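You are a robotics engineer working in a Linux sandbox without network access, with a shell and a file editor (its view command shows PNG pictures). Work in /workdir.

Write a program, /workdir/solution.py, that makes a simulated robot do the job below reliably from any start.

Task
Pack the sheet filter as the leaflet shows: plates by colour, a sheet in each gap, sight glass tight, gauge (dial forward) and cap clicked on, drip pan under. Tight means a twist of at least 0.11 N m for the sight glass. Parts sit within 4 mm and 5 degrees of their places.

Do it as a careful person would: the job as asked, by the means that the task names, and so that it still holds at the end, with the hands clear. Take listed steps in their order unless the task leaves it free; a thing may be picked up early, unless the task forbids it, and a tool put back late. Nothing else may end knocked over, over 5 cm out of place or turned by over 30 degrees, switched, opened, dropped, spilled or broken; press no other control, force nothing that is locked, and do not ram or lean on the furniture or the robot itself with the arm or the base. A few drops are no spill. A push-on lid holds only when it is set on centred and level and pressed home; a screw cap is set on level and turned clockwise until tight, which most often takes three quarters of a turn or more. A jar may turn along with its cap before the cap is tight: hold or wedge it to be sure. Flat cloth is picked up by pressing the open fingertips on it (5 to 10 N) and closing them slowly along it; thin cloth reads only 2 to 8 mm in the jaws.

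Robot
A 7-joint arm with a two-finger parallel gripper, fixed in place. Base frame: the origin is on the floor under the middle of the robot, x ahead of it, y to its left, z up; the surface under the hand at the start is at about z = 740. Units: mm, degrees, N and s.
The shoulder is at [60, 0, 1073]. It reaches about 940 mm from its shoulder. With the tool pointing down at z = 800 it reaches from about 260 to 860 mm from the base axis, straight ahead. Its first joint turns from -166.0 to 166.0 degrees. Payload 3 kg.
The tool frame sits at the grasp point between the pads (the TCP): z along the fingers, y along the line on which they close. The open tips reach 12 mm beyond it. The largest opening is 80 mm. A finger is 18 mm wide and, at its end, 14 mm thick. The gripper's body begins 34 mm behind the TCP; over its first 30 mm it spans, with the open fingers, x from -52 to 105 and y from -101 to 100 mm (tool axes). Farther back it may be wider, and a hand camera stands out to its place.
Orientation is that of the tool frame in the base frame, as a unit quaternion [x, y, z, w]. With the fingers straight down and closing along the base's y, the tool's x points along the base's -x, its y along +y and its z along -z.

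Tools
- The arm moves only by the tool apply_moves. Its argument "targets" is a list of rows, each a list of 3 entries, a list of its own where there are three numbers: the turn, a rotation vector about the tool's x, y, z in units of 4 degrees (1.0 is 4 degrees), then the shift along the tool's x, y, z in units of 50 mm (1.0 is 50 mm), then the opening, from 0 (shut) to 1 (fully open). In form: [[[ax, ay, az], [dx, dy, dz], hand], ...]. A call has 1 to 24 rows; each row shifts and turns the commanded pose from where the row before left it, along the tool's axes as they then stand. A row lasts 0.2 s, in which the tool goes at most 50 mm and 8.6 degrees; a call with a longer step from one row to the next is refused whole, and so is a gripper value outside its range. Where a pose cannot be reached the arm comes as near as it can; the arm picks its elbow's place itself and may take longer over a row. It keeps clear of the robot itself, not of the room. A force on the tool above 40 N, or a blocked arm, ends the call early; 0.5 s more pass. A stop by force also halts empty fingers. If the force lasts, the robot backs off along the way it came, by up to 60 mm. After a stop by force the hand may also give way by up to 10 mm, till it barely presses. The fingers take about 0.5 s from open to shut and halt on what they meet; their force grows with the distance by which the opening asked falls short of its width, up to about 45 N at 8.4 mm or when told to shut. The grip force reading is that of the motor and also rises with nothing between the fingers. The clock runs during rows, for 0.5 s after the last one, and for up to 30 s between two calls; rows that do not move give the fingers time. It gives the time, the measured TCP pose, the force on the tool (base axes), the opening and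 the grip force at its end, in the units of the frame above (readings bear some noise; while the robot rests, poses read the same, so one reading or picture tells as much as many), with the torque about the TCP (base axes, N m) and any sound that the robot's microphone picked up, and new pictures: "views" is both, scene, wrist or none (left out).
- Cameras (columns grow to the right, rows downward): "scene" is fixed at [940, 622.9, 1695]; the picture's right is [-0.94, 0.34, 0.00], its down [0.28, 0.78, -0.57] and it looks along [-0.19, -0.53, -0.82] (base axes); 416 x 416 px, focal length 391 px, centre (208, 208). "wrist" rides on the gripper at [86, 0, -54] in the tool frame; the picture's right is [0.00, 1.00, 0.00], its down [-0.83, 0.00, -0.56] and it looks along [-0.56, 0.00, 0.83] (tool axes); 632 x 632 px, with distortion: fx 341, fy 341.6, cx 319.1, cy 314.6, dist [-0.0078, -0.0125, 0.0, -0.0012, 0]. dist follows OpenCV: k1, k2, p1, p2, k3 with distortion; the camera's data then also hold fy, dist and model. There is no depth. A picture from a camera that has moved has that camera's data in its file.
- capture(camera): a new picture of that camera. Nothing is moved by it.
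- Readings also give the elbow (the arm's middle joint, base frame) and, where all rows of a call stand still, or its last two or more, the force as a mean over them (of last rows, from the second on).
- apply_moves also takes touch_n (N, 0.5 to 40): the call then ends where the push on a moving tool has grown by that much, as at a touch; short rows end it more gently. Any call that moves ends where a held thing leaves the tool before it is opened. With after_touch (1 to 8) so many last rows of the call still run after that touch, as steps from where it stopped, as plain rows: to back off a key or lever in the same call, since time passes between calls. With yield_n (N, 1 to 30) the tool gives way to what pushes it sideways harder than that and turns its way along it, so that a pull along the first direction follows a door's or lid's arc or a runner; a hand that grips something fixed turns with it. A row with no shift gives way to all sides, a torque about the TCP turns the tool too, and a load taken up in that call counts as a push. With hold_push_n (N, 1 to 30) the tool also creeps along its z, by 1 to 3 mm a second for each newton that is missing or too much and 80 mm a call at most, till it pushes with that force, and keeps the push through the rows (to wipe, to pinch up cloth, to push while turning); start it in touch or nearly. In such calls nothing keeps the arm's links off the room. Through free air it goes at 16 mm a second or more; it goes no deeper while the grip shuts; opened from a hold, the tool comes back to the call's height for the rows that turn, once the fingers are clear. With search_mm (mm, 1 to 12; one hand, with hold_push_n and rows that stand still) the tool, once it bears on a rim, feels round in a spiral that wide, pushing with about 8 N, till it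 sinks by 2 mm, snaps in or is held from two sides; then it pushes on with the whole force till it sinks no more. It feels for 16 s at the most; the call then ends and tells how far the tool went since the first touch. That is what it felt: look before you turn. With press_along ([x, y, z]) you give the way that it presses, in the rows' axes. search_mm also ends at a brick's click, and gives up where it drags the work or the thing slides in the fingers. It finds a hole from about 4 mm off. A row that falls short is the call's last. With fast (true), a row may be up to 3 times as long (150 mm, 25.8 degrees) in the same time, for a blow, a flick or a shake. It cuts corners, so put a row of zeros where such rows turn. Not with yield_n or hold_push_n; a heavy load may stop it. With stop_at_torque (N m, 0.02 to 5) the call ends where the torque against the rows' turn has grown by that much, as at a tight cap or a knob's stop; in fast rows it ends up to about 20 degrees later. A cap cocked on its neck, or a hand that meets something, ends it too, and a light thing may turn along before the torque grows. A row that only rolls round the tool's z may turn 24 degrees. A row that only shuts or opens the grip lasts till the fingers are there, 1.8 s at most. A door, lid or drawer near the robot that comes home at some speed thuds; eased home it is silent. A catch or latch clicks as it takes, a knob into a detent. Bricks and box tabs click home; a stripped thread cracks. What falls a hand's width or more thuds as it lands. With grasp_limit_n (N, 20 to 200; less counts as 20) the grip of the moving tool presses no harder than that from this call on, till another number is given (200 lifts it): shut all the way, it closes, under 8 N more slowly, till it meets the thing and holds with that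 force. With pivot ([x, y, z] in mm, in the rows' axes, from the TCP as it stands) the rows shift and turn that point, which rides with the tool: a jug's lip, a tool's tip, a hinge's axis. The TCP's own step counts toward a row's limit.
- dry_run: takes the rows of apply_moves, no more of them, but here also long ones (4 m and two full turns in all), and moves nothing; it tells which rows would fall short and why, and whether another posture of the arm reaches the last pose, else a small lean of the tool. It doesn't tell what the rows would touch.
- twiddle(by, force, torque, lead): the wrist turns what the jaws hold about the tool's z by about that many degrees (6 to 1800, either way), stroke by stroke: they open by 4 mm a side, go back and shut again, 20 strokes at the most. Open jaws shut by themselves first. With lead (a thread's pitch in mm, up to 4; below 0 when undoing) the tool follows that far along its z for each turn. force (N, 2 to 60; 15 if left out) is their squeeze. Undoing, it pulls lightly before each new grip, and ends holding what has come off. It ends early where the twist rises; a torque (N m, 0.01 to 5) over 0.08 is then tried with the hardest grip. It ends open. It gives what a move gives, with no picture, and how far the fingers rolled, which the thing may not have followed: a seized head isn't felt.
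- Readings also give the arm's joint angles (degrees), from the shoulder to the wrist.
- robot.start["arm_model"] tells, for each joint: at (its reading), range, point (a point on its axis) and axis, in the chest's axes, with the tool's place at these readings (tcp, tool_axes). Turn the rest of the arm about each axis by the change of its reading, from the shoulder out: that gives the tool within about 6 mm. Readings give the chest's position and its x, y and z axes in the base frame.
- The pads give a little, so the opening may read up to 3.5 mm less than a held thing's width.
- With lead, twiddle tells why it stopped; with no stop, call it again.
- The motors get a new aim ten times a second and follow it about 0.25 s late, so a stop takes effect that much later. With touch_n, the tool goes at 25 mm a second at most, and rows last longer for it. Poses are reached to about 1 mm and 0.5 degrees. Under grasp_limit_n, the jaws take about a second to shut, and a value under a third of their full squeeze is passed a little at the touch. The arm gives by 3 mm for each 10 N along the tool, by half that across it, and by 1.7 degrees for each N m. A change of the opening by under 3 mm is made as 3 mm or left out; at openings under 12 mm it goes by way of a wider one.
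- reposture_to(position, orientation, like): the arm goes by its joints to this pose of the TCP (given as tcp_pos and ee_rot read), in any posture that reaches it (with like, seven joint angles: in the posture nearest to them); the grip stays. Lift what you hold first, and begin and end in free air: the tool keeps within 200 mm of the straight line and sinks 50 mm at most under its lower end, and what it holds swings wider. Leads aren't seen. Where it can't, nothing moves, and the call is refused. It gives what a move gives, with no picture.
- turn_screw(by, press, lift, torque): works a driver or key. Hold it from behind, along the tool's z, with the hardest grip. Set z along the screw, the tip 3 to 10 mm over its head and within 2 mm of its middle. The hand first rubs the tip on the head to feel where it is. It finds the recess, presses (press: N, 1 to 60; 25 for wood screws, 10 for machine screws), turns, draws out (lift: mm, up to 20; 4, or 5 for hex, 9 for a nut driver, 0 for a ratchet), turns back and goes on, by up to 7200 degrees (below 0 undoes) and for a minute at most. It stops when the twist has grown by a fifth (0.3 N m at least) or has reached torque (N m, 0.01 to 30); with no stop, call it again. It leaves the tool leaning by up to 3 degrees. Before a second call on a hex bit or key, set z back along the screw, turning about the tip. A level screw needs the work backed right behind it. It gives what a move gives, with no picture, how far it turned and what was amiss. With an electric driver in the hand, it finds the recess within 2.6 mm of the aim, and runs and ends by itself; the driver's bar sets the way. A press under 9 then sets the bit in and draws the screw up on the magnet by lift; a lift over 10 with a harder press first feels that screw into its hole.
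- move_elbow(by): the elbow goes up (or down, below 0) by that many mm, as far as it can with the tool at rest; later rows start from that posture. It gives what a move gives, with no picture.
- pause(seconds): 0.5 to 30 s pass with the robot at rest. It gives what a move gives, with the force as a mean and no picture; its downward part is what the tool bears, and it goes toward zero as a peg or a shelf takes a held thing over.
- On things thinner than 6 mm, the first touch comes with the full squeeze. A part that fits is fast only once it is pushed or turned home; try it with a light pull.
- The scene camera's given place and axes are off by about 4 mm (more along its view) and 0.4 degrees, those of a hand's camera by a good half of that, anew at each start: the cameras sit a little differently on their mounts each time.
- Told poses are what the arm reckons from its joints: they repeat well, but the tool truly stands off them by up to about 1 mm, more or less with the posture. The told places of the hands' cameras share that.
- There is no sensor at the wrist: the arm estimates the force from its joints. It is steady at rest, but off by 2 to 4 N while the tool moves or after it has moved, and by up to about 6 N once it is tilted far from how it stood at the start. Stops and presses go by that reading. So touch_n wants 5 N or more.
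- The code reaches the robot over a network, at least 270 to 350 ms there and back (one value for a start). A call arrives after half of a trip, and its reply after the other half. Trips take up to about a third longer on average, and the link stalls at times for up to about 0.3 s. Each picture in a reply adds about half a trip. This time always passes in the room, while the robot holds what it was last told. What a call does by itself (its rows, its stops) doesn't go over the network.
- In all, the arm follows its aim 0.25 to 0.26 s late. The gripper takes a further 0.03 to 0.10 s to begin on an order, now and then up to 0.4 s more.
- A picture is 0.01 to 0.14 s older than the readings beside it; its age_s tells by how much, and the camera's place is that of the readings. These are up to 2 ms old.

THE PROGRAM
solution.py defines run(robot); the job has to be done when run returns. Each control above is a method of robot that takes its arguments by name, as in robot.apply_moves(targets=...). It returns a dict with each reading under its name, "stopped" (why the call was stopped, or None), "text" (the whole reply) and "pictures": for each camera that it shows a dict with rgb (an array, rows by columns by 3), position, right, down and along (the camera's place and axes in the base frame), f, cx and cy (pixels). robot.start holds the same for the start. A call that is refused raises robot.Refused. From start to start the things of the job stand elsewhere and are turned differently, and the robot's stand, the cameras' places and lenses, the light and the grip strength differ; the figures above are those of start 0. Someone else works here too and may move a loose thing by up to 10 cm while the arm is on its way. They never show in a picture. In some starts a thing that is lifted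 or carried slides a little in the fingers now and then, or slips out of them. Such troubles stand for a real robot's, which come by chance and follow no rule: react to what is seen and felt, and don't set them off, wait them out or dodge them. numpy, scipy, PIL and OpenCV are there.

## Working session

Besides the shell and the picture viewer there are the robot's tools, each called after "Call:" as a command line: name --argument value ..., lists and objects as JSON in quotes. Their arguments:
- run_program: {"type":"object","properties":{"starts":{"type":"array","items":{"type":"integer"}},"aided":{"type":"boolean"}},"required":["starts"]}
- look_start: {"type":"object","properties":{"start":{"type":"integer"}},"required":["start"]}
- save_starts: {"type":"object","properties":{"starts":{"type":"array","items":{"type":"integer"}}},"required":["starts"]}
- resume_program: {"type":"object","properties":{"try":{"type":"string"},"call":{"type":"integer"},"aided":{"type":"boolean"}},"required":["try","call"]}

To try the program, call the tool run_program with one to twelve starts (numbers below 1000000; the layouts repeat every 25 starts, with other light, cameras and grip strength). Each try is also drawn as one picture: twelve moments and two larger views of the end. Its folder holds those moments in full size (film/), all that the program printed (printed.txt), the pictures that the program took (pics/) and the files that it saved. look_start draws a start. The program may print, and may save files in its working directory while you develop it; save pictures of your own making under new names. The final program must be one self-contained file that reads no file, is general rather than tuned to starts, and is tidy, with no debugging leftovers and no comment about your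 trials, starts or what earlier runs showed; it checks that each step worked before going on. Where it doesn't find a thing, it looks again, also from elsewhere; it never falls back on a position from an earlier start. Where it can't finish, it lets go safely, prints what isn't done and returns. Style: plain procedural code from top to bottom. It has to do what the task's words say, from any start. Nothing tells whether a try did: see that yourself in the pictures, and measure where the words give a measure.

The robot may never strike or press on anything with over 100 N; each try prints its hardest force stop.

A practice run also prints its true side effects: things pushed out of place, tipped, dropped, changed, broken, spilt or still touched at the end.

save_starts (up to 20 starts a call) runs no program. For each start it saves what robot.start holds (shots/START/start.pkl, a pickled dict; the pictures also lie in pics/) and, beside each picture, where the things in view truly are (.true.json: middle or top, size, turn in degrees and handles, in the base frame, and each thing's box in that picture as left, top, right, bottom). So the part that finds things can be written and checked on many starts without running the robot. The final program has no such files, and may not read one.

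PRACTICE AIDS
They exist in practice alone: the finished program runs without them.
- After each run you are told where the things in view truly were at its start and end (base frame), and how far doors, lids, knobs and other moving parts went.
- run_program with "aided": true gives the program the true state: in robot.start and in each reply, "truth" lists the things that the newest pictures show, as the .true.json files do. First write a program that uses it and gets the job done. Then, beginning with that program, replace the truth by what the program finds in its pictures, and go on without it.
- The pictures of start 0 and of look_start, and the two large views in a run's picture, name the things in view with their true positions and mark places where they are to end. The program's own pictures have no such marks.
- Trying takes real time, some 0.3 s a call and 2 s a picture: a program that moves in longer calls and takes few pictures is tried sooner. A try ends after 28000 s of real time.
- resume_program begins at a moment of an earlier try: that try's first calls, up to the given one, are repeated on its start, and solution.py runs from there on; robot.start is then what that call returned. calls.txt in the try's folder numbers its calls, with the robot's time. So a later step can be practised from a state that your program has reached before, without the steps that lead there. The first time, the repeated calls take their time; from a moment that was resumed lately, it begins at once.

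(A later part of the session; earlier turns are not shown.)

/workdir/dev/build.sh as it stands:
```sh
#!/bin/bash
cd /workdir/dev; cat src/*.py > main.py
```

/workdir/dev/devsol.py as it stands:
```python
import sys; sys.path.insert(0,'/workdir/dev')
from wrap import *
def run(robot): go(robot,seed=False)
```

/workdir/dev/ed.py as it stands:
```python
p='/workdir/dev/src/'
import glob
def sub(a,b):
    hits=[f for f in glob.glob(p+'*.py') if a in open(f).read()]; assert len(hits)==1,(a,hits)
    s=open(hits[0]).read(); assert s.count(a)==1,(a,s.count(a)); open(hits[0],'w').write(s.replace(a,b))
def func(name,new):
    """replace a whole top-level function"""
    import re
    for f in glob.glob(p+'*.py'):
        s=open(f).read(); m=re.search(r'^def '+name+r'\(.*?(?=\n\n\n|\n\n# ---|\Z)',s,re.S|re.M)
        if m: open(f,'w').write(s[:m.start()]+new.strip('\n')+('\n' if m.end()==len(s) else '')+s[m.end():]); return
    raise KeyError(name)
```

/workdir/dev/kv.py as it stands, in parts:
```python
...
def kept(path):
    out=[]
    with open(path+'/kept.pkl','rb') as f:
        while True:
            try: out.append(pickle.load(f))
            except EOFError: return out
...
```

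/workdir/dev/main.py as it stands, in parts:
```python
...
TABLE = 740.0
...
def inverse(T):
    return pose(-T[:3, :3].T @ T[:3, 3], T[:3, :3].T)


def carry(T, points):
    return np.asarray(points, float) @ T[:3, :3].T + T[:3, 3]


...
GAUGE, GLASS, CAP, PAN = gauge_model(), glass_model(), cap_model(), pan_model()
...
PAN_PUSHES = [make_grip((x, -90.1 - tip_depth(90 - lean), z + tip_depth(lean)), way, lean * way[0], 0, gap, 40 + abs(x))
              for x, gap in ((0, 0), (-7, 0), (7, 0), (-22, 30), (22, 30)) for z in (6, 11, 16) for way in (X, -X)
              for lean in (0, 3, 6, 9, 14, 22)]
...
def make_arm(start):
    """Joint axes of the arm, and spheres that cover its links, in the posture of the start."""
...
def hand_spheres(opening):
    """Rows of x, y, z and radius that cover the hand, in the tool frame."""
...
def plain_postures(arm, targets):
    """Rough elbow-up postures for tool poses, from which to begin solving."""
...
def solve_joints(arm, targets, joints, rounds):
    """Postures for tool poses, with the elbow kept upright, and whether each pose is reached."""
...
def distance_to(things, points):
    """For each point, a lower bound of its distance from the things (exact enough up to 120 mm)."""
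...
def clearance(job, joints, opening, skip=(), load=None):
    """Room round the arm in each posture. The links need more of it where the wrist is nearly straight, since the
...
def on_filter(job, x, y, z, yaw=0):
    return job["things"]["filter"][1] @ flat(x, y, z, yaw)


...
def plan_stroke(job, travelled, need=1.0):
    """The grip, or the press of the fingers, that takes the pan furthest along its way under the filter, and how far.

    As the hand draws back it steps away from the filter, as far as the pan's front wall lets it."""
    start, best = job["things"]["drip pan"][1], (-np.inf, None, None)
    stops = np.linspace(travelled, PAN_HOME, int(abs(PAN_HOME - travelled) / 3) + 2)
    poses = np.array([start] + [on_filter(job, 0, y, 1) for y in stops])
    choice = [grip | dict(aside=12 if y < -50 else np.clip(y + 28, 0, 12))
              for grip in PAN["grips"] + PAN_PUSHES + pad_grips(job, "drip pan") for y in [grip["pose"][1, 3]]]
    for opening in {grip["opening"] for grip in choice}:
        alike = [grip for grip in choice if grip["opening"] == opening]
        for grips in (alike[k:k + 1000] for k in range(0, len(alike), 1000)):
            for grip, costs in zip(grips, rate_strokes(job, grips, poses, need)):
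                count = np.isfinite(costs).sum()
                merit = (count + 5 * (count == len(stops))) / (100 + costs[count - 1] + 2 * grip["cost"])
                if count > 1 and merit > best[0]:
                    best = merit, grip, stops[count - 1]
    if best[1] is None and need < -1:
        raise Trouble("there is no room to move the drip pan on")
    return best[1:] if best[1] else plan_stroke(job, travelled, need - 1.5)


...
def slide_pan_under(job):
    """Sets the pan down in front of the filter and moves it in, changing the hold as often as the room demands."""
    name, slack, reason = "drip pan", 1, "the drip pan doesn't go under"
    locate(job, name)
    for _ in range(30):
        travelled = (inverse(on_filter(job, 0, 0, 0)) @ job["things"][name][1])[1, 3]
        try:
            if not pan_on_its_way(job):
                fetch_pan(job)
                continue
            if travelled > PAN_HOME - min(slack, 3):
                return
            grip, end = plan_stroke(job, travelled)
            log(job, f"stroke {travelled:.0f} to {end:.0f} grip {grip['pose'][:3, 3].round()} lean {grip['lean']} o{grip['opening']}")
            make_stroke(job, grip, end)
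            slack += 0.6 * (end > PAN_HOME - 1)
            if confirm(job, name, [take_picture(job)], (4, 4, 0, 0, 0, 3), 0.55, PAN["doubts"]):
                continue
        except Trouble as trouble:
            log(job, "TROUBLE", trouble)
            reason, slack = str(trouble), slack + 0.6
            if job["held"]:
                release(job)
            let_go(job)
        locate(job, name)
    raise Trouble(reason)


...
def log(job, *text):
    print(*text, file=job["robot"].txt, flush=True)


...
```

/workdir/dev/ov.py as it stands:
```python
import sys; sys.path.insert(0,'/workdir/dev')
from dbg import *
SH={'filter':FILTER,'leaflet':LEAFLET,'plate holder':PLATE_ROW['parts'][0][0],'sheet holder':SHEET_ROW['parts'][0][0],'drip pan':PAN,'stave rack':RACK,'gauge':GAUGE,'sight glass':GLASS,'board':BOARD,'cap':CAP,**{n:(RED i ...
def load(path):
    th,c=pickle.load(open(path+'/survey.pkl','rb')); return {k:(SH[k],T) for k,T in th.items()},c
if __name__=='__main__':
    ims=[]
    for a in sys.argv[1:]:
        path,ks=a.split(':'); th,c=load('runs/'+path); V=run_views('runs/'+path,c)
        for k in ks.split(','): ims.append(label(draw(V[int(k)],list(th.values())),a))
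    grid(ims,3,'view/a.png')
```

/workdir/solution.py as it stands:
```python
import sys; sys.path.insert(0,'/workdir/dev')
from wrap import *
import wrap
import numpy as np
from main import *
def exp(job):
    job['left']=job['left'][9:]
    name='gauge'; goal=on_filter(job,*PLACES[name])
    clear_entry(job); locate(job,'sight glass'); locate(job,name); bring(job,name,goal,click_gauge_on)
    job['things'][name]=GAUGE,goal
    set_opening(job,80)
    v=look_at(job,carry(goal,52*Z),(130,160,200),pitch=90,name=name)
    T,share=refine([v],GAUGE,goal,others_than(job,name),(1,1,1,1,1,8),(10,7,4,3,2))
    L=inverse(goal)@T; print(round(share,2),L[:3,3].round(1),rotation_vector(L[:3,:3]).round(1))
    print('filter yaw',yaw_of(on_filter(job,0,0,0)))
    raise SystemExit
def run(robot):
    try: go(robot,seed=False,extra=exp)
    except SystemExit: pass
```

```bash
cd /workdir; sed -n 1,54p dev/src/c_arm.py; cat > /tmp/f9.py <<'E'
import sys; sys.path.insert(0,'/workdir/dev')
import resource,time,glob
from main import *
import ov,kv,pickle,main
main.log=lambda job,*t:None
for path in ('/workdir/runs/047_start1061','/workdir/runs/047_start1072'):
  K=kv.kept(path); start=pickle.load(open(path+'/log.pkl','rb'))[2]; k=K[-1]
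  th=dict(k[4]); 
  job=dict(arm=make_arm(start),things={k:(ov.SH[k],T) for k,T in th.items()},homes={},floor=TABLE,held=None,hindered=[],left=['drip pan'])
  for lean in (0,3,6,9):
   for y in (-19,-25,-37):
    G=[g for g in PAN_PUSHES if g['lean']==lean]; out=[]
    for g in G:
      tools=(on_filter(job,0,y,0)@g['pose'])[None]
      j,ok=solve_joints(job['arm'],tools,plain_postures(job['arm'],tools),30)
      if ok[0]: out.append((clearance(job,j,g['opening'],('drip pan',))[0],g,j,tools[0]))
    if not out: print(lean,y,'none'); continue
    r,g,j,tool=max(out,key=lambda o:o[0])
    hand=hand_spheres(g['opening']); hand[:,3]+=np.where(hand[:,3]>6,2,0)
    c=carry(tool,hand[:,:3]); w=min(((distance_to([t],c)-hand[:,3]).min(),n,(distance_to([t],c)-hand[:,3]).argmin()) for n,t in job['things'].items() if n!='drip pan')
    print(lean,y,len(out),round(r,1),g['pose'][:3,3].round(),'elbow',j[0,3].round(),round(w[0],1),w[1],hand[w[2]].round(),carry(inverse(th['filter']),c[w[2]]).round())
E
python3 /tmp/f9.py
```

```text
# ---------------------------------------------------------------- the arm's model

def make_arm(start):
    """Joint axes of the arm, and spheres that cover its links, in the posture of the start."""
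    told, chest = start["arm_model"], pose(start["chest position"], np.array(start["chest axes"]).T)
    point, axis = carry(chest, told["point"]), unit(np.array(told["axis"]) @ chest[:3, :3].T)
    spheres = [(2, point[2] - d * axis[2], 75) for d in (20, 100, 180)]
    spheres += [(3, point[3] + s * axis[3], 68) for s in (-45, 45)]
    spheres += [(4, point[4] - d * axis[4] + s * axis[5], r)
                for d, s, r in ((340, 0, 68), (275, 0, 67), (205, 12, 66), (145, 48, 57), (95, 72, 50), (45, 84, 49),
                                (0, 85, 52), (0, 40, 53), (0, -10, 53))]
    link, centre, radius = map(np.array, zip(*spheres))
    return dict(at=np.array(told["at"]), limits=np.array(told["range"]), point=point, axis=axis,
                cross=np.cross(axis[:, None], -np.eye(3)), link=link, centre=centre, radius=radius,
                tool=chest @ pose(told["tcp"], Rotation.from_matrix(np.array(told["tool_axes"]).T).as_matrix()))


def hand_spheres(opening):
    """Rows of x, y, z and radius that cover the hand, in the tool frame."""
    rows = [(0, y, -53, 20) for y in np.linspace(-83, 83, 11)]
    rows += [(0, y, -80, 31) for y in np.linspace(-70, 70, 5)]
    rows += [(x, y, z, 16) for x in (-12, 12) for y in (-88, 88) for z in (-70, -98)]
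    rows += [(0, 0, z, 47) for z in (-135, -165, -195, -225)] + [(0, -68, -128, 28), (0, 88, -108, 14)]
    rows += [(-45, y, z, 8) for y in (-10, 10) for z in (-48, -60, -72)]
    rows += [(92, y, -62, 17) for y in (-4, 4)] + [(65, 0, -74, 10), (45, 0, -82, 10)]
    for side in (-1, 1):
        rows += [(x, side * (opening / 2 + y), z, 2) for x in (-7, 7) for y in (2, 7, 12) for z in (10, 2, -7)]
        rows += [(x, side * (opening / 2 + y), z, 6) for x in (-5, 5) for y, z in ((15, -16), (20, -27))]
    return np.array(rows, float)


def link_poses(arm, joints):
    """How each link has moved since the start, for postures of shape (n, 7)."""
    angle = np.radians(joints - arm["at"])[..., None, None]
    axes = np.eye(3) + np.sin(angle) * arm["cross"] + (1 - np.cos(angle)) * (arm["cross"] @ arm["cross"])
    links = np.zeros(joints.shape + (4, 4))
    links[..., :3, :3], links[..., 3, 3] = axes, 1
    links[..., :3, 3] = arm["point"] - (axes @ arm["point"][..., None])[..., 0]
    for i in range(1, 7):
        links[:, i] = links[:, i - 1] @ links[:, i]
    return links


def tool_poses(arm, joints):
    return link_poses(arm, joints)[:, 6] @ arm["tool"]


def plain_postures(arm, targets):
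    """Rough elbow-up postures for tool poses, from which to begin solving."""
    wrist = targets[:, :3, 3] - 200 * targets[:, :3, 2] - arm["point"][0]
    bearing = np.degrees(np.arctan2(wrist[:, 1], wrist[:, 0]))
    x, z = targets[:, :3, 0], targets[:, :3, 2]
    level = x - (z - Z) * (x[:, 2:] / (z[:, 2:] - 1.001))
0 -19 30 -3.5 [  0. -99.  18.] elbow 55.0 -3.2 first blue plate [   0.    0. -135.   49.] [  -0. -118.  153.]
0 -25 30 1.6 [-22. -99.  18.] elbow 54.0 1.6 first blue plate [   0.    0. -135.   49.] [ -22. -124.  153.]
0 -37 24 9.9 [-22. -99.  23.] elbow 45.0 9.9 filter [-45.  10. -72.  10.] [-32. -91.  95.]
3 -19 30 -0.7 [   0. -100.   18.] elbow 47.0 -0.7 filter [-45.  10. -72.  10.] [-10. -78.  93.]
3 -25 26 3.8 [   0. -100.   18.] elbow 41.0 3.8 filter [-45. -10. -72.  10.] [ 10. -84.  93.]
3 -37 none
6 -19 10 1.3 [ -22. -100.   19.] elbow 39.0 1.3 filter [-45. -10. -72.  10.] [-12. -82.  95.]
6 -25 none
6 -37 none
9 -19 none
9 -25 none
9 -37 none
0 -19 30 -3.8 [-22. -99.  18.] elbow 63.0 -3.8 first blue plate [   0.    0. -135.   49.] [ -22. -118.  153.]
0 -25 30 1.6 [-22. -99.  18.] elbow 59.0 1.6 first blue plate [   0.    0. -135.   49.] [ -22. -124.  153.]
0 -37 30 9.9 [-22. -99.  23.] elbow 52.0 9.9 filter [-45. -10. -72.  10.] [-12. -91.  95.]
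3 -19 30 -0.7 [  -7. -100.   18.] elbow 56.0 -0.7 filter [-45. -10. -72.  10.] [  3. -78.  93.]
3 -25 30 3.8 [  -7. -100.   18.] elbow 52.0 3.8 filter [-45. -10. -72.  10.] [  3. -84.  93.]
3 -37 30 13.7 [ -22. -100.   28.] elbow 43.0 13.7 filter [-45. -10. -72.  10.] [-12. -96. 103.]
6 -19 30 1.3 [  22. -100.   19.] elbow 46.0 1.3 filter [-45. -10. -72.  10.] [ 32. -82.  95.]
6 -25 30 6.3 [  22. -100.   24.] elbow 41.0 6.3 filter [-45.  10. -72.  10.] [ 12. -88. 100.]
6 -37 none
9 -19 4 -0.2 [ -22. -101.   29.] elbow 37.0 3.7 filter [-45. -10. -60.  10.] [-12. -85.  96.]
9 -25 none
9 -37 none
```

```bash
cd /workdir; cat > /tmp/e.py <<'E'
import sys; sys.path.insert(0,'/workdir/dev')
from ed import *
sub('if best[1] is None and need < -1:','if best[1] is None and need < -3:')
sub('slack += 0.6 * (end','slack += 0.4 * (end')
sub('str(trouble), slack + 0.6','str(trouble), slack + 0.4')
E
python3 /tmp/e.py; sh dev/build.sh; cat > /tmp/f10.py <<'E'
import sys; sys.path.insert(0,'/workdir/dev')
import resource,time,glob
from main import *
import ov,kv,pickle,main
main.log=lambda job,*t:None
for path in ('/workdir/runs/047_start1061','/workdir/runs/047_start1072'):
  K=kv.kept(path); start=pickle.load(open(path+'/log.pkl','rb'))[2]; k=K[-1]
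  th=dict(k[4]); 
  job=dict(arm=make_arm(start),things={k:(ov.SH[k],T) for k,T in th.items()},homes={},floor=TABLE,held=None,hindered=[],left=['drip pan'])
  for y in (-37,-25.4,-23.2,-22.3):
    job['things']['drip pan']=PAN,on_filter(job,0,y,0); t=time.time()
    try: g,e=plan_stroke(job,y); print(y,round(e,1),g['lean'],g['opening'],g['pose'][:3,3].round(),round(time.time()-t))
    except Trouble as e: print(y,e)
E
python3 /tmp/f10.py
```

```text
-37 -26.0 0.0 0 [ -7. -99.  18.] 7
-25.4 -23.0 0.0 0 [ -7. -99.  18.] 12
-23.2 -20.5 0.0 0 [  0. -99.  18.] 21
-22.3 -20.5 0.0 0 [  0. -99.  18.] 20
-37 -23.2 3.0 0 [   0. -100.   18.] 7
-25.4 -23.0 3.0 0 [   0. -100.   18.] 5
-23.2 -20.5 3.0 0 [   0. -100.   18.] 10
-22.3 -20.5 3.0 0 [   0. -100.   18.] 10
```

```bash
cd /workdir; cp dev/devsol.py solution.py
```

```text
(no output)
```

Call:
run_program --starts '[1086,1097,1094,1093,1087,1088,1090,1091,1092,1099]'

```text
start 1086: the program ran to its end; ended at 1683 s after 765 calls; force stops 0; side effects: none; picture: runs/051_start1086/film.png
truly, at the start (base frame, mm): inlet plate middle [342.0, -487.0, 813.0], turned 74.0 degrees; outlet plate middle [370.0, -391.0, 813.0], turned 74.0 degrees; inlet plate middle [356.0, -439.0, 813.0], turned 74.0 degrees; outlet plate middle [384.0, -343.0, 813.0], turned 74.0 degrees; filter sheet middle [523.0, -641.0, 810.0], turned 61.0 degrees; filter sheet middle [541.0, -608.0, 810.0], turned 61.0 degrees; filter sheet middle [560.0, -575.0, 810.0], turned 61.0 degrees; filter sheet middle [578.0, -542.0, 810.0], turned 61.0 degrees; filter sheet middle [597.0, -508.0, 810.0], turned 61.0 degrees; drip pan middle [866.0, -295.0, 755.0], turned 40.0 degrees; pressure gauge middle [899.0, -193.0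, 756.0], turned 15.0 degrees; sight glass middle [900.0, -103.0, 787.0], turned 26.0 degrees; vent cap middle [860.0, -58.0, 757.0], turned -53.0 degrees; leaflet middle [590.0, -93.0, 873.0], turned 46.0 degrees
truly, at the end (base frame, mm): inlet plate middle [591.0, -384.0, 843.0], turned 45.0 degrees; outlet plate middle [609.0, -365.0, 843.0], turned 45.0 degrees; inlet plate middle [628.0, -347.0, 843.0], turned 45.0 degrees; outlet plate middle [646.0, -329.0, 843.0], turned 45.0 degrees; filter sheet middle [581.0, -393.0, 840.0], turned 45.0 degrees; filter sheet middle [600.0, -374.0, 840.0], turned 45.0 degrees; filter sheet middle [618.0, -357.0, 840.0], turned 45.0 degrees; filter sheet middle [637.0, -338.0, 840.0], turned 45.0 degrees; filter sheet middle [655.0, -320.0, 840.0], turned 45.0 degrees; drip pan middle [634.0, -370.0, 755.0], turned 44.0 degrees; pressure gauge middle [537.0, -436.0, 895.0], turned 45.0 degrees; sight glass middle [699.0, -276.0, 891.0], turned 59.0 degrees; vent cap middle [699.0, -276.0, 928.0], turned -56.0 degrees; leaflet middle [590.0, -93.0, 873.0], turned 46.0 degrees
The filter is packed.
1558 s 264 MB

start 1097: the program ran to its end; ended at 838 s after 355 calls; force stops 0; side effects: none; picture: runs/051_start1097/film.png
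truly, at the start (base frame, mm): inlet plate middle [256.0, -551.0, 813.0], turned 43.0 degrees; outlet plate middle [329.0, -483.0, 813.0], turned 43.0 degrees; inlet plate middle [293.0, -517.0, 813.0], turned 43.0 degrees; outlet plate middle [365.0, -449.0, 813.0], turned 43.0 degrees; filter sheet middle [312.0, -700.0, 810.0], turned 35.0 degrees; filter sheet middle [343.0, -678.0, 810.0], turned 35.0 degrees; filter sheet middle [374.0, -656.0, 810.0], turned 35.0 degrees; filter sheet middle [405.0, -634.0, 810.0], turned 35.0 degrees; filter sheet middle [436.0, -612.0, 810.0], turned 35.0 degrees; drip pan middle [743.0, -368.0, 755.0], turned 35.0 degrees; pressure gauge middle [874.0, -196.0, 790.0], turned 44.0 degrees; sight glass middle [816.0, -157.0, 764.0], turned 30.0 degrees; vent cap middle [771.0, -91.0, 757.0], turned 44.0 degrees; leaflet middle [545.0, -104.0, 873.0], turned 44.0 degrees; plate holder middle [311.0, -500.0, 753.0], turned 43.0 degrees
truly, at the end (base frame, mm): inlet plate middle [520.0, -454.0, 843.0], turned 45.0 degrees; outlet plate middle [538.0, -437.0, 843.0], turned 45.0 degrees; inlet plate middle [557.0, -418.0, 843.0], turned 45.0 degrees; outlet plate middle [575.0, -400.0, 843.0], turned 45.0 degrees; filter sheet middle [584.0, -391.0, 840.0], turned 45.0 degrees; filter sheet middle [566.0, -410.0, 840.0], turned 45.0 degrees; filter sheet middle [547.0, -428.0, 840.0], turned 45.0 degrees; filter sheet middle [530.0, -446.0, 840.0], turned 45.0 degrees; filter sheet middle [511.0, -464.0, 840.0], turned 45.0 degrees; drip pan middle [662.0, -689.0, 755.0], turned 10.0 degrees; pressure gauge middle [874.0, -196.0, 790.0], turned 44.0 degrees; sight glass middle [816.0, -157.0, 764.0], turned 30.0 degrees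; vent cap middle [771.0, -91.0, 757.0], turned 44.0 degrees; leaflet middle [545.0, -104.0, 873.0], turned 44.0 degrees
Stopped: there is no way to hold the drip pan. Not done: gauge, sight glass, cap, drip pan.
1045 s 277 MB

start 1094: the program ran to its end; ended at 1088 s after 476 calls; force stops 0; side effects: none; picture: runs/051_start1094/film.png
truly, at the start (base frame, mm): inlet plate middle [499.0, -110.0, 813.0], turned 96.0 degrees; outlet plate middle [488.0, -11.0, 813.0], turned 96.0 degrees; inlet plate middle [493.0, -60.0, 813.0], turned 96.0 degrees; outlet plate middle [482.0, 39.0, 813.0], turned 96.0 degrees; filter sheet middle [641.0, -250.0, 810.0], turned 56.0 degrees; filter sheet middle [662.0, -218.0, 810.0], turned 56.0 degrees; filter sheet middle [683.0, -186.0, 810.0], turned 56.0 degrees; filter sheet middle [704.0, -155.0, 810.0], turned 56.0 degrees; filter sheet middle [726.0, -123.0, 810.0], turned 56.0 degrees; drip pan middle [754.0, 329.0, 755.0], turned 88.0 degrees; pressure gauge middle [622.0, 409.0, 764.0], turned -148.0 degrees; sight glass middle [720.0, 517.0, 787.0], turned 63.0 degrees; vent cap middle [658.0, 549.0, 757.0], turned 63.0 degrees; plate holder middle [491.0, -36.0, 753.0], turned 96.0 degrees
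truly, at the end (base frame, mm): inlet plate middle [690.0, 97.0, 843.0], turned 90.0 degrees; outlet plate middle [690.0, 122.0, 843.0], turned 90.0 degrees; inlet plate middle [690.0, 148.0, 843.0], turned 90.0 degrees; outlet plate middle [690.0, 174.0, 843.0], turned 90.0 degrees; filter sheet middle [690.0, 186.0, 840.0], turned 90.0 degrees; filter sheet middle [690.0, 160.0, 840.0], turned 90.0 degrees; filter sheet middle [690.0, 135.0, 840.0], turned 90.0 degrees; filter sheet middle [690.0, 109.0, 840.0], turned 90.0 degrees; filter sheet middle [690.0, 82.0, 840.0], turned 90.0 degrees; drip pan middle [709.0, 134.0, 755.0], turned 90.0 degrees; pressure gauge middle [688.0, 21.0, 895.0], turned 90.0 degrees; sight glass middle [690.0, 249.0, 891.0], turned 108.0 degrees; vent cap middle [690.0, 249.0, 928.0], turned 125.0 degrees; plate holder middle [491.0, -36.0, 753.0], turned 96.0 degrees
The filter is packed.
1140 s 271 MB

start 1093: the program ran to its end; ended at 882 s after 378 calls; force stops 0; side effects: none; picture: runs/051_start1093/film.png
truly, at the start (base frame, mm): inlet plate middle [115.0, -517.0, 813.0], turned 41.0 degrees; outlet plate middle [190.0, -452.0, 813.0], turned 41.0 degrees; inlet plate middle [153.0, -484.0, 813.0], turned 41.0 degrees; outlet plate middle [228.0, -419.0, 813.0], turned 41.0 degrees; filter sheet middle [381.0, -603.0, 810.0], turned 25.0 degrees; filter sheet middle [415.0, -588.0, 810.0], turned 25.0 degrees; filter sheet middle [450.0, -572.0, 810.0], turned 25.0 degrees; filter sheet middle [484.0, -556.0, 810.0], turned 25.0 degrees; filter sheet middle [519.0, -540.0, 810.0], turned 25.0 degrees; drip pan middle [628.0, -243.0, 755.0], turned 73.0 degrees; pressure gauge middle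 [775.0, -116.0, 759.0], turned -95.0 degrees; sight glass middle [722.0, -104.0, 787.0], turned 59.0 degrees; vent cap middle [643.0, -62.0, 757.0], turned -173.0 degrees; plate holder middle [171.0, -468.0, 753.0], turned 41.0 degrees; leaflet middle [406.0, -109.0, 873.0], turned 45.0 degrees; sheet holder middle [450.0, -572.0, 757.0], turned 25.0 degrees
truly, at the end (base frame, mm): inlet plate middle [449.0, -383.0, 843.0], turned 45.0 degrees; outlet plate middle [467.0, -365.0, 843.0], turned 45.0 degrees; inlet plate middle [486.0, -347.0, 843.0], turned 45.0 degrees; outlet plate middle [504.0, -329.0, 843.0], turned 45.0 degrees; filter sheet middle [440.0, -394.0, 840.0], turned 45.0 degrees; filter sheet middle [458.0, -375.0, 840.0], turned 45.0 degrees; filter sheet middle [476.0, -357.0, 840.0], turned 45.0 degrees; filter sheet middle [495.0, -338.0, 840.0], turned 45.0 degrees; filter sheet middle [513.0, -320.0, 840.0], turned 45.0 degrees; drip pan middle [490.0, -369.0, 755.0], turned 45.0 degrees; pressure gauge middle [395.0, -436.0, 895.0], turned 45.0 degrees; sight glass middle [558.0, -276.0, 891.0], turned 102.0 degrees; vent cap middle [558.0, -276.0, 928.0], turned 155.0 degrees; leaflet middle [406.0, -109.0, 873.0], turned 45.0 degrees; plate holder middle [171.0, -468.0, 753.0], turned 41.0 degrees; sheet holder middle [449.0, -572.0, 757.0], turned 25.0 degrees
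The filter is packed.
1023 s 270 MB

start 1087: the program ran to its end; ended at 818 s after 369 calls; force stops 0; side effects: none; picture: runs/051_start1087/film.png
truly, at the start (base frame, mm): inlet plate middle [90.0, -528.0, 813.0], turned 27.0 degrees; outlet plate middle [179.0, -483.0, 813.0], turned 27.0 degrees; inlet plate middle [135.0, -506.0, 813.0], turned 27.0 degrees; outlet plate middle [224.0, -461.0, 813.0], turned 27.0 degrees; filter sheet middle [377.0, -729.0, 810.0], turned 34.0 degrees; filter sheet middle [408.0, -707.0, 810.0], turned 34.0 degrees; filter sheet middle [440.0, -686.0, 810.0], turned 34.0 degrees; filter sheet middle [472.0, -665.0, 810.0], turned 34.0 degrees; filter sheet middle [503.0, -644.0, 810.0], turned 34.0 degrees; drip pan middle [609.0, -314.0, 755.0], turned -92.0 degrees; pressure gauge middle [861.0, -277.0, 790.0], turned 62.0 degrees; sight glass middle [792.0, -241.0, 787.0], turned 62.0 degrees; vent cap middle [730.0, -209.0, 757.0], turned 62.0 degrees; leaflet middle [474.0, -126.0, 873.0], turned 47.0 degrees; plate holder middle [157.0, -494.0, 753.0], turned 27.0 degrees
truly, at the end (base frame, mm): inlet plate middle [450.0, -455.0, 843.0], turned 45.0 degrees; outlet plate middle [468.0, -437.0, 843.0], turned 45.0 degrees; inlet plate middle [487.0, -418.0, 843.0], turned 45.0 degrees; outlet plate middle [504.0, -400.0, 843.0], turned 45.0 degrees; filter sheet middle [440.0, -466.0, 840.0], turned 45.0 degrees; filter sheet middle [459.0, -446.0, 840.0], turned 45.0 degrees; filter sheet middle [477.0, -429.0, 840.0], turned 45.0 degrees; filter sheet middle [495.0, -409.0, 840.0], turned 45.0 degrees; filter sheet middle [514.0, -391.0, 840.0], turned 45.0 degrees; drip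 pan middle [490.0, -441.0, 755.0], turned 45.0 degrees; pressure gauge middle [395.0, -507.0, 895.0], turned 45.0 degrees; sight glass middle [558.0, -347.0, 891.0], turned 179.0 degrees; vent cap middle [558.0, -347.0, 928.0], turned -176.0 degrees; leaflet middle [474.0, -126.0, 873.0], turned 47.0 degrees
The filter is packed.
901 s 271 MB

start 1088: the program ran to its end; ended at 954 s after 425 calls; force stops 0; side effects: none; picture: runs/051_start1088/film.png
truly, at the start (base frame, mm): inlet plate middle [418.0, -135.0, 813.0], turned 92.0 degrees; outlet plate middle [414.0, -35.0, 813.0], turned 92.0 degrees; inlet plate middle [416.0, -85.0, 813.0], turned 92.0 degrees; outlet plate middle [412.0, 15.0, 813.0], turned 92.0 degrees; filter sheet middle [673.0, -37.0, 810.0], turned 95.0 degrees; filter sheet middle [670.0, 1.0, 810.0], turned 95.0 degrees; filter sheet middle [667.0, 39.0, 810.0], turned 95.0 degrees; filter sheet middle [664.0, 77.0, 810.0], turned 95.0 degrees; filter sheet middle [661.0, 115.0, 810.0], turned 95.0 degrees; drip pan middle [612.0, 413.0, 755.0], turned 73.0 degrees; pressure gauge middle [605.0, 571.0, 790.0], turned 80.0 degrees; sight glass middle [551.0, 594.0, 764.0], turned -51.0 degrees; vent cap middle [477.0, 609.0, 757.0], turned -135.0 degrees; plate holder middle [415.0, -60.0, 753.0], turned 92.0 degrees
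truly, at the end (base frame, mm): inlet plate middle [540.0, 197.0, 843.0], turned 90.0 degrees; outlet plate middle [540.0, 222.0, 843.0], turned 90.0 degrees; inlet plate middle [539.0, 249.0, 843.0], turned 90.0 degrees; outlet plate middle [539.0, 275.0, 843.0], turned 90.0 degrees; filter sheet middle [539.0, 287.0, 840.0], turned 90.0 degrees; filter sheet middle [541.0, 262.0, 840.0], turned 90.0 degrees; filter sheet middle [540.0, 236.0, 840.0], turned 90.0 degrees; filter sheet middle [539.0, 209.0, 840.0], turned 90.0 degrees; filter sheet middle [540.0, 183.0, 840.0], turned 90.0 degrees; drip pan middle [557.0, 235.0, 755.0], turned 90.0 degrees; pressure gauge middle [538.0, 121.0, 895.0], turned 90.0 degrees; sight glass middle [540.0, 349.0, 891.0], turned 80.0 degrees; vent cap middle [540.0, 349.0, 928.0], turned 145.0 degrees
The filter is packed.
1121 s 281 MB

start 1090: the program ran to its end; ended at 813 s after 358 calls; force stops 0; side effects: none; picture: runs/051_start1090/film.png
truly, at the start (base frame, mm): inlet plate middle [512.0, -281.0, 813.0], turned 68.0 degrees; outlet plate middle [549.0, -188.0, 813.0], turned 68.0 degrees; inlet plate middle [531.0, -235.0, 813.0], turned 68.0 degrees; outlet plate middle [568.0, -142.0, 813.0], turned 68.0 degrees; filter sheet middle [756.0, -219.0, 810.0], turned 62.0 degrees; filter sheet middle [773.0, -186.0, 810.0], turned 62.0 degrees; filter sheet middle [791.0, -152.0, 810.0], turned 62.0 degrees; filter sheet middle [809.0, -118.0, 810.0], turned 62.0 degrees; filter sheet middle [826.0, -85.0, 810.0], turned 62.0 degrees; drip pan middle [678.0, 262.0, 755.0], turned 87.0 degrees; pressure gauge middle [706.0, 371.0, 790.0], turned 82.0 degrees; sight glass middle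 [630.0, 382.0, 787.0], turned 82.0 degrees; vent cap middle [560.0, 392.0, 757.0], turned 82.0 degrees; plate holder middle [540.0, -212.0, 753.0], turned 68.0 degrees; leaflet middle [405.0, 230.0, 873.0], turned 92.0 degrees
truly, at the end (base frame, mm): inlet plate middle [640.0, -3.0, 843.0], turned 90.0 degrees; outlet plate middle [640.0, 22.0, 843.0], turned 90.0 degrees; inlet plate middle [640.0, 48.0, 843.0], turned 90.0 degrees; outlet plate middle [639.0, 74.0, 843.0], turned 90.0 degrees; filter sheet middle [640.0, 88.0, 840.0], turned 90.0 degrees; filter sheet middle [640.0, 62.0, 840.0], turned 90.0 degrees; filter sheet middle [641.0, 36.0, 840.0], turned 90.0 degrees; filter sheet middle [640.0, 10.0, 840.0], turned 90.0 degrees; filter sheet middle [640.0, -16.0, 840.0], turned 90.0 degrees; drip pan middle [659.0, 37.0, 755.0], turned 89.0 degrees; pressure gauge middle [638.0, -79.0, 895.0], turned 90.0 degrees; sight glass middle [640.0, 149.0, 891.0], turned 43.0 degrees; vent cap middle [640.0, 149.0, 928.0], turned -144.0 degrees
The filter is packed.
1005 s 275 MB

start 1091: the program ran to its end; ended at 769 s after 335 calls; force stops 0; side effects: none; picture: runs/051_start1091/film.png
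truly, at the start (base frame, mm): inlet plate middle [463.0, -428.0, 813.0], turned 122.0 degrees; outlet plate middle [409.0, -343.0, 813.0], turned 122.0 degrees; inlet plate middle [436.0, -386.0, 813.0], turned 122.0 degrees; outlet plate middle [382.0, -301.0, 813.0], turned 122.0 degrees; filter sheet middle [677.0, -490.0, 810.0], turned 67.0 degrees; filter sheet middle [692.0, -455.0, 810.0], turned 67.0 degrees; filter sheet middle [707.0, -420.0, 810.0], turned 67.0 degrees; filter sheet middle [721.0, -385.0, 810.0], turned 67.0 degrees; filter sheet middle [736.0, -350.0, 810.0], turned 67.0 degrees; drip pan middle [681.0, 106.0, 755.0], turned -76.0 degrees; pressure gauge middle [675.0, 288.0, 790.0], turned 97.0 degrees; sight glass middle [599.0, 279.0, 787.0], turned 97.0 degrees; vent cap middle [534.0, 258.0, 757.0], turned -40.0 degrees; plate holder middle [423.0, -364.0, 753.0], turned 122.0 degrees; sheet holder middle [707.0, -420.0, 757.0], turned 67.0 degrees
truly, at the end (base frame, mm): inlet plate middle [590.0, -154.0, 843.0], turned 90.0 degrees; outlet plate middle [589.0, -129.0, 843.0], turned 90.0 degrees; inlet plate middle [590.0, -101.0, 843.0], turned 90.0 degrees; outlet plate middle [590.0, -76.0, 843.0], turned 90.0 degrees; filter sheet middle [590.0, -167.0, 840.0], turned 90.0 degrees; filter sheet middle [589.0, -142.0, 840.0], turned 90.0 degrees; filter sheet middle [589.0, -115.0, 840.0], turned 90.0 degrees; filter sheet middle [590.0, -88.0, 840.0], turned 90.0 degrees; filter sheet middle [590.0, -64.0, 840.0], turned 90.0 degrees; drip pan middle [609.0, -115.0, 755.0], turned 89.0 degrees; pressure gauge middle [588.0, -229.0, 895.0], turned 90.0 degrees; sight glass middle [590.0, -1.0, 891.0], turned -104.0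 degrees; vent cap middle [590.0, -1.0, 928.0], turned -172.0 degrees; plate holder middle [423.0, -364.0, 753.0], turned 122.0 degrees
The filter is packed.
973 s 270 MB

start 1092: the program ran to its end; ended at 931 s after 415 calls; force stops 0; side effects: none; picture: runs/051_start1092/film.png
truly, at the start (base frame, mm): inlet plate middle [512.0, -290.0, 813.0], turned 91.0 degrees; outlet plate middle [510.0, -190.0, 813.0], turned 91.0 degrees; inlet plate middle [511.0, -240.0, 813.0], turned 91.0 degrees; outlet plate middle [510.0, -140.0, 813.0], turned 91.0 degrees; filter sheet middle [836.0, -253.0, 810.0], turned 91.0 degrees; filter sheet middle [835.0, -215.0, 810.0], turned 91.0 degrees; filter sheet middle [834.0, -177.0, 810.0], turned 91.0 degrees; filter sheet middle [833.0, -139.0, 810.0], turned 91.0 degrees; filter sheet middle [833.0, -101.0, 810.0], turned 91.0 degrees; drip pan middle [722.0, 257.0, 755.0], turned 94.0 degrees; pressure gauge middle [694.0, 374.0, 790.0], turned 75.0 degrees; sight glass middle [600.0, 386.0, 763.0], turned -106.0 degrees; vent cap middle [553.0, 414.0, 757.0], turned 75.0 degrees; leaflet middle [400.0, 246.0, 873.0], turned 91.0 degrees; fittings board middle [625.0, 394.0, 752.0], turned 75.0 degrees; oak stave middle [602.0, 531.0, 800.0], turned 90.0 degrees
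truly, at the end (base frame, mm): inlet plate middle [639.0, -3.0, 843.0], turned 90.0 degrees; outlet plate middle [640.0, 22.0, 843.0], turned 90.0 degrees; inlet plate middle [640.0, 48.0, 843.0], turned 90.0 degrees; outlet plate middle [640.0, 74.0, 843.0], turned 90.0 degrees; filter sheet middle [640.0, -18.0, 840.0], turned 90.0 degrees; filter sheet middle [640.0, 9.0, 840.0], turned 90.0 degrees; filter sheet middle [640.0, 35.0, 840.0], turned 90.0 degrees; filter sheet middle [640.0, 61.0, 840.0], turned 90.0 degrees; filter sheet middle [640.0, 87.0, 840.0], turned 90.0 degrees; drip pan middle [658.0, 33.0, 755.0], turned 90.0 degrees; pressure gauge middle [638.0, -79.0, 895.0], turned 90.0 degrees; sight glass middle [640.0, 149.0, 891.0], turned -56.0 degrees; vent cap middle [640.0, 149.0, 928.0], turned 120.0 degrees; leaflet middle [400.0, 246.0, 873.0], turned 91.0 degrees
The filter is packed.
1098 s 266 MB

start 1099: the program ran to its end; ended at 885 s after 399 calls; force stops 0; side effects: none; picture: runs/051_start1099/film.png
truly, at the start (base frame, mm): inlet plate middle [450.0, -124.0, 813.0], turned 114.0 degrees; outlet plate middle [409.0, -33.0, 813.0], turned 114.0 degrees; inlet plate middle [430.0, -79.0, 813.0], turned 114.0 degrees; outlet plate middle [389.0, 13.0, 813.0], turned 114.0 degrees; filter sheet middle [644.0, -106.0, 810.0], turned 107.0 degrees; filter sheet middle [633.0, -69.0, 810.0], turned 107.0 degrees; filter sheet middle [622.0, -33.0, 810.0], turned 107.0 degrees; filter sheet middle [611.0, 3.0, 810.0], turned 107.0 degrees; filter sheet middle [600.0, 40.0, 810.0], turned 107.0 degrees; drip pan middle [622.0, 471.0, 755.0], turned 98.0 degrees; pressure gauge middle [682.0, 593.0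, 790.0], turned 79.0 degrees; sight glass middle [594.0, 599.0, 764.0], turned 110.0 degrees; vent cap middle [538.0, 622.0, 757.0], turned 79.0 degrees; plate holder middle [420.0, -56.0, 753.0], turned 114.0 degrees; sheet holder middle [622.0, -33.0, 757.0], turned 107.0 degrees
truly, at the end (base frame, mm): inlet plate middle [540.0, 197.0, 843.0], turned 90.0 degrees; outlet plate middle [540.0, 222.0, 843.0], turned 90.0 degrees; inlet plate middle [540.0, 249.0, 843.0], turned 90.0 degrees; outlet plate middle [540.0, 274.0, 843.0], turned 90.0 degrees; filter sheet middle [539.0, 183.0, 840.0], turned 90.0 degrees; filter sheet middle [540.0, 209.0, 840.0], turned 90.0 degrees; filter sheet middle [539.0, 235.0, 840.0], turned 90.0 degrees; filter sheet middle [540.0, 261.0, 840.0], turned 90.0 degrees; filter sheet middle [540.0, 286.0, 840.0], turned 90.0 degrees; drip pan middle [560.0, 236.0, 755.0], turned 89.0 degrees; pressure gauge middle [538.0, 121.0, 895.0], turned 90.0 degrees; sight glass middle [540.0, 349.0, 891.0], turned -84.0 degrees; vent cap middle [540.0, 349.0, 928.0], turned 126.0 degrees
The filter is packed.
1085 s 265 MB
```

```bash
cd /workdir; f=runs/051_start1097/log.txt; n=$(grep -n "confirm2 drip pan" $f | head -1 | cut -d: -f1); tail -n +$((n-3)) $f | grep -v "capture wrist" | cut -c1-165 | sed 's/mean force.*//' | head -110
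```

```text
  [209] 411.9 repos n0  [697.7, -381.6, 981.6] F [0.4, 0.6, 0.3] w 80.0 0.1 q [-31, 41, 0, 71, 0, 68, -47]
confirm2 drip pan moved [0.4 0. ] colour 0.88 0.78 [180.  -96.5   0. ] yaw -9.6 tilt 0.0
plan drip pan: direct 74 best 74 of 1 here 113 there 8
  [211] 415.4 apply n2  [697.6, -381.5, 981.3] F [0.2, 0.4, 0.4] w 22.2 0.0 q [-31, 41, 0, 71, 0, 68, -47] 
  [212] 418.8 repos n0  [763.9, -311.0, 806.5] F [0.8, -0.9, -0.3] w 22.2 0.0 q [-24, 58, 0, 68, -3, 50, -147]
confirm1 drip pan moved [0.5 0.1] colour 0.55 0.73 [180.4 -96.2   0. ] yaw -9.6 tilt 0.0
  [214] 420.4 apply n1  [764.7, -312.1, 787.4] F [2.1, 0.4, -0.6] w 22.2 0.2 q [-24, 60, 0, 67, -3, 49, -147]
  [215] 422.4 apply n4 {'touch_n': 8} [765.7, -314.4, 757.7] F [1.2, -0.3, 0.3] w 22.2 0.1 q [-24, 65, 1, 64, -3, 48, -147]
  [216] 423.8 apply n2  [765.6, -314.3, 757.6] F [1.3, 0.0, -0.2] w 2.9 28.0 q [-24, 65, 1, 64, -3, 48, -147] 
took drip pan lean 4 drop 0 o22
  [217] 425.2 apply n3  [765.4, -313.3, 801.5] F [0.9, 0.2, -1.6] w 2.9 28.0 q [-24, 59, 1, 67, -4, 50, -147]
  [218] 428.1 repos n0  [920.1, -51.0, 954.5] F [0.4, -0.8, -1.7] w 2.9 27.8 q [-5, 58, 3, 53, -8, 46, -145]
  [219] 430.6 repos n0  [788.3, -344.3, 912.9] F [-0.2, -0.8, -2.9] w 2.9 28.7 q [-26, 52, 1, 65, -3, 51, -149]
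  [220] 432.2 repos n0  [707.0, -578.7, 1036.9] F [-7.3, -9.9, 3.0] w 0.0 19.9 q [-40, 54, -1, 50, -6, 49, -163] heard: thud stopped: the held thing left the tool; t
TROUBLE the arm was stopped on its way (the held thing left the tool; the commanded pose is now the measured one)
  [221] 434.0 apply n1  [715.8, -569.3, 1033.5] F [0.7, 0.9, 0.0] w 0.0 20.5 q [-40, 54, 0, 50, -5, 50, -164] 
  [222] 435.4 apply n2  [715.8, -569.2, 1033.6] F [0.7, 1.0, 0.2] w 17.0 0.2 q [-40, 54, 0, 50, -5, 50, -164] 
  [223] 437.2 apply n4  [701.5, -552.1, 1078.0] F [0.5, -0.6, -1.2] w 17.0 0.1 q [-40, 45, 0, 59, -6, 49, -163]
  [224] 438.8 apply n2  [701.5, -552.2, 1078.3] F [0.5, -0.5, -1.9] w 80.0 0.1 q [-40, 45, 0, 59, -6, 50, -163] 
  [225] 444.4 repos n0  [654.9, -548.7, 966.8] F [1.0, 0.5, -1.1] w 80.0 0.1 q [-40, 51, -2, 60, -5, 59, 31]
  [227] 447.5 repos n0  [598.7, -603.5, 967.0] F [0.8, -0.2, -0.5] w 80.0 0.1 q [-50, 51, 0, 60, 6, 60, -32]
confirm2 drip pan moved [23.6  1. ] colour 0.22 0.11 [ -57.7 -268.3    0. ] yaw -10.7 tilt 0.0
  [229] 450.7 repos n0  [621.9, -570.3, 986.1] F [0.6, 0.0, 0.0] w 80.0 0.0 q [-45, 49, -1, 59, 0, 63, 0]
drip pan 0.61 [-103.8 -266.6    0. ] yaw -34.7 tilt 0.0
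  [231] 457.3 repos n0  [669.8, -554.6, 942.6] F [0.0, -0.7, -0.1] w 80.0 0.0 q [-39, 54, 0, 58, -24, 55, 66]
  [233] 462.0 repos n0  [526.7, -679.5, 943.0] F [1.3, 0.5, 0.2] w 80.0 0.1 q [-59, 54, 1, 59, 23, 55, -66]
confirm2 drip pan moved [0.2 0.1] colour 0.76 0.83 [-104.  -266.8    0. ] yaw -34.8 tilt 0.0
off 136.8 34.8
plan drip pan: direct inf best inf of 1 here 0 there 8
TROUBLE there is no way to hold the drip pan
  [235] 470.7 apply n4 {'touch_n': 15} [504.2, -680.1, 965.2] F [0.2, -0.7, -0.9] w 80.0 0.1 q [-61, 50, 1, 64, 23, 56, -68]
  [236] 472.0 apply n2  [504.3, -680.0, 965.0] F [0.1, -0.8, -0.8] w 80.0 0.0 q [-61, 50, 1, 63, 23, 56, -68] 
  [237] 476.2 repos n0  [669.9, -554.7, 943.1] F [0.9, -1.5, -0.2] w 80.0 0.1 q [-39, 54, 0, 58, -24, 56, 66]
  [239] 480.9 repos n0  [526.6, -679.7, 942.3] F [0.3, 1.1, 0.0] w 80.0 0.2 q [-60, 54, 1, 58, 22, 55, -66]
confirm2 drip pan moved [0.1 0. ] colour 0.78 0.84 [-103.9 -266.8    0. ] yaw -34.8 tilt 0.0
off 136.7 34.8
plan drip pan: direct inf best inf of 1 here 0 there 8
TROUBLE there is no way to hold the drip pan
  [241] 490.6 apply n4 {'touch_n': 15} [504.4, -680.1, 965.9] F [1.5, -1.1, -0.5] w 80.0 0.0 q [-61, 50, 1, 63, 23, 56, -67]
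  [242] 491.9 apply n2  [504.5, -680.2, 965.6] F [1.5, -1.2, -0.5] w 80.0 0.0 q [-61, 50, 1, 63, 23, 56, -67] 
  [243] 496.1 repos n0  [670.6, -554.6, 943.0] F [1.2, -1.5, -1.3] w 80.0 0.1 q [-39, 54, 0, 58, -24, 56, 67]
  [245] 500.8 repos n0  [527.2, -679.9, 943.2] F [1.4, 0.1, -0.1] w 80.0 0.1 q [-59, 54, 1, 58, 23, 56, -66]
confirm2 drip pan moved [0.1 0. ] colour 0.76 0.82 [-104.  -266.8    0. ] yaw -34.9 tilt 0.0
off 136.8 34.9
plan drip pan: direct inf best inf of 1 here 0 there 8
TROUBLE there is no way to hold the drip pan
  [247] 509.3 apply n4 {'touch_n': 15} [504.8, -680.0, 965.2] F [0.4, -0.4, 0.8] w 80.0 0.1 q [-61, 50, 0, 63, 23, 56, -67]
  [248] 510.5 apply n2  [504.8, -680.1, 965.0] F [0.5, -0.5, 1.0] w 80.0 0.1 q [-61, 50, 0, 63, 23, 56, -67] 
  [249] 514.8 repos n0  [669.9, -554.6, 943.0] F [0.4, -0.8, -0.1] w 80.0 0.1 q [-39, 54, 0, 58, -23, 56, 66]
  [251] 519.6 repos n0  [526.8, -680.2, 942.8] F [1.0, -1.1, 0.1] w 80.0 0.1 q [-59, 54, 0, 58, 23, 55, -66]
confirm2 drip pan moved [0.2 0. ] colour 0.75 0.83 [-103.9 -266.7    0. ] yaw -34.8 tilt 0.0
off 136.7 34.8
plan drip pan: direct inf best inf of 1 here 0 there 8
TROUBLE there is no way to hold the drip pan
  [253] 528.0 apply n4 {'touch_n': 15} [504.8, -679.7, 965.8] F [1.0, -0.5, -1.5] w 80.0 0.0 q [-60, 50, 0, 64, 23, 56, -68]
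  [254] 529.3 apply n2  [504.8, -679.8, 965.6] F [1.1, -0.5, -1.2] w 80.0 0.0 q [-60, 50, 0, 63, 23, 56, -67] 
  [255] 533.5 repos n0  [670.1, -554.6, 942.6] F [0.8, -1.9, -0.4] w 80.0 0.0 q [-38, 54, -1, 58, -23, 56, 66]
  [257] 538.2 repos n0  [526.4, -679.7, 942.4] F [2.1, -1.2, -0.3] w 80.0 0.2 q [-60, 54, 2, 58, 22, 55, -66]
confirm2 drip pan moved [0. 0.] colour 0.71 0.81 [-103.9 -266.7    0. ] yaw -34.8 tilt 0.0
off 136.7 34.8
plan drip pan: direct inf best inf of 1 here 0 there 8
TROUBLE there is no way to hold the drip pan
  [259] 546.4 apply n4 {'touch_n': 15} [504.8, -680.5, 965.9] F [0.6, 0.4, -2.0] w 80.0 0.1 q [-61, 50, 2, 63, 22, 56, -67]
  [260] 547.6 apply n2  [505.0, -680.4, 965.7] F [0.5, 0.4, -1.7] w 80.0 0.1 q [-61, 50, 2, 63, 22, 56, -67] 
  [261] 551.8 repos n0  [670.7, -555.1, 943.8] F [0.6, -0.4, -0.1] w 80.0 0.2 q [-39, 54, 0, 58, -24, 56, 66]
  [263] 556.6 repos n0  [527.1, -679.8, 943.0] F [1.0, -1.8, -1.7] w 80.0 0.1 q [-59, 54, 1, 58, 23, 55, -66]
confirm2 drip pan moved [0.1 0. ] colour 0.76 0.82 [-104.  -266.7    0. ] yaw -34.8 tilt 0.0
off 136.7 34.8
plan drip pan: direct inf best inf of 1 here 0 there 8
TROUBLE there is no way to hold the drip pan
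  [265] 564.9 apply n4 {'touch_n': 15} [504.7, -680.2, 965.0] F [1.1, 0.1, -1.0] w 80.0 0.2 q [-61, 50, 1, 63, 23, 56, -68]
  [266] 566.1 apply n2  [504.8, -680.2, 964.8] F [1.0, 0.1, -1.0] w 80.0 0.1 q [-61, 50, 0, 63, 23, 56, -68] 
  [267] 570.3 repos n0  [670.4, -554.8, 942.8] F [1.6, -0.6, -0.1] w 80.0 0.0 q [-39, 55, 0, 58, -23, 56, 66]
  [269] 574.9 repos n0  [526.5, -679.6, 941.9] F [1.3, -0.4, -1.4] w 80.0 0.1 q [-59, 54, 0, 59, 23, 55, -66]
confirm2 drip pan moved [0.3 0.1] colour 0.78 0.82 [-103.7 -266.8    0. ] yaw -34.8 tilt 0.0
off 136.6 34.8
plan drip pan: direct inf best inf of 1 here 0 there 8
TROUBLE there is no way to hold the drip pan
  [271] 584.1 apply n4 {'touch_n': 15} [504.5, -679.8, 965.2] F [-0.7, 0.7, -0.9] w 80.0 0.1 q [-60, 50, 0, 64, 24, 56, -68]
  [272] 585.4 apply n2  [504.6, -679.9, 965.3] F [-0.3, 0.9, -0.6] w 80.0 0.1 q [-60, 50, 0, 64, 24, 56, -68] 
  [273] 589.6 repos n0  [670.4, -554.8, 942.4] F [0.2, -0.8, -0.1] w 80.0 0.1 q [-39, 55, 0, 58, -23, 56, 66]
  [275] 594.3 repos n0  [527.2, -680.1, 942.9] F [-1.0, -0.2, -0.5] w 80.0 0.1 q [-60, 54, 2, 58, 22, 55, -66]
confirm2 drip pan moved [0.2 0.1] colour 0.79 0.76 [-103.6 -266.7    0. ] yaw -34.9 tilt 0.0
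off 136.4 34.9
plan drip pan: direct inf best inf of 1 here 0 there 8
TROUBLE there is no way to hold the drip pan
  [277] 602.5 apply n4 {'touch_n': 15} [504.6, -680.4, 965.8] F [0.2, -0.3, -1.8] w 80.0 0.0 q [-61, 50, 2, 63, 22, 56, -67]
  [278] 603.7 apply n2  [504.8, -680.2, 965.4] F [0.2, -0.1, -1.7] w 80.0 0.1 q [-61, 50, 2, 63, 22, 56, -67] 
  [279] 608.0 repos n0  [670.4, -554.8, 943.1] F [1.2, -3.1, -1.8] w 80.0 0.1 q [-39, 55, 0, 58, -24, 56, 67]
  [281] 612.6 repos n0  [526.8, -680.1, 942.8] F [0.5, -0.2, 0.8] w 80.0 0.1 q [-59, 54, 0, 58, 23, 56, -66]
confirm2 drip pan moved [0.4 0. ] colour 0.75 0.84 [-104.  -266.7    0. ] yaw -34.8 tilt 0.0
off 136.7 34.8
plan drip pan: direct inf best inf of 1 here 0 there 8
TROUBLE there is no way to hold the drip pan
  [283] 621.3 apply n4 {'touch_n': 15} [504.7, -679.7, 965.8] F [1.4, -0.7, -0.4] w 80.0 0.1 q [-60, 50, 0, 63, 24, 56, -68]
  [284] 622.5 apply n2  [504.7, -679.7, 965.5] F [1.7, -0.6, -0.4] w 80.0 0.1 q [-60, 50, 0, 63, 23, 56, -68] 
  [285] 626.7 repos n0  [670.0, -555.2, 943.5] F [-0.4, -2.3, -0.9] w 80.0 0.2 q [-38, 54, -1, 58, -23, 55, 66]
  [287] 631.4 repos n0  [527.1, -679.9, 942.7] F [-0.2, 0.2, 0.3] w 80.0 0.0 q [-59, 54, 1, 58, 23, 55, -66]
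confirm2 drip pan moved [0.2 0. ] colour 0.76 0.83 [-103.8 -266.7    0. ] yaw -34.8 tilt 0.0
off 136.6 34.8
TROUBLE again: there is no way to hold the drip pan
  [289] 634.8 apply n4 {'touch_n': 15} [504.3, -680.1, 966.2] F [0.3, -1.1, 0.3] w 80.0 0.0 q [-61, 50, 1, 63, 23, 56, -68]
  [290] 636.2 apply n2  [504.4, -680.0, 965.8] F [0.3, -1.1, 0.3] w 80.0 0.1 q [-61, 50, 1, 63, 23, 56, -68] 
  [291] 640.4 repos n0  [670.4, -555.0, 943.1] F [1.6, -1.9, -0.4] w 80.0 0.0 q [-39, 54, 0, 58, -24, 56, 67]
  [293] 645.1 repos n0  [526.8, -680.1, 943.1] F [2.2, 0.4, -0.2] w 80.0 0.1 q [-60, 54, 2, 59, 22, 55, -66]
confirm2 drip pan moved [0.3 0. ] colour 0.77 0.77 [-104.1 -266.8    0. ] yaw -34.8 tilt 0.0
plan drip pan: direct inf best inf of 1 here 0 there 8
TROUBLE there is no way to hold the drip pan
  [295] 654.1 apply n4 {'touch_n': 15} [504.4, -680.4, 965.7] F [2.4, -0.8, -0.1] w 80.0 0.0 q [-61, 50, 2, 63, 22, 55, -67]
  [296] 655.4 apply n2  [504.6, -680.3, 965.5] F [2.3, -0.8, -0.3] w 80.0 0.0 q [-61, 50, 2, 63, 22, 56, -67] 
```

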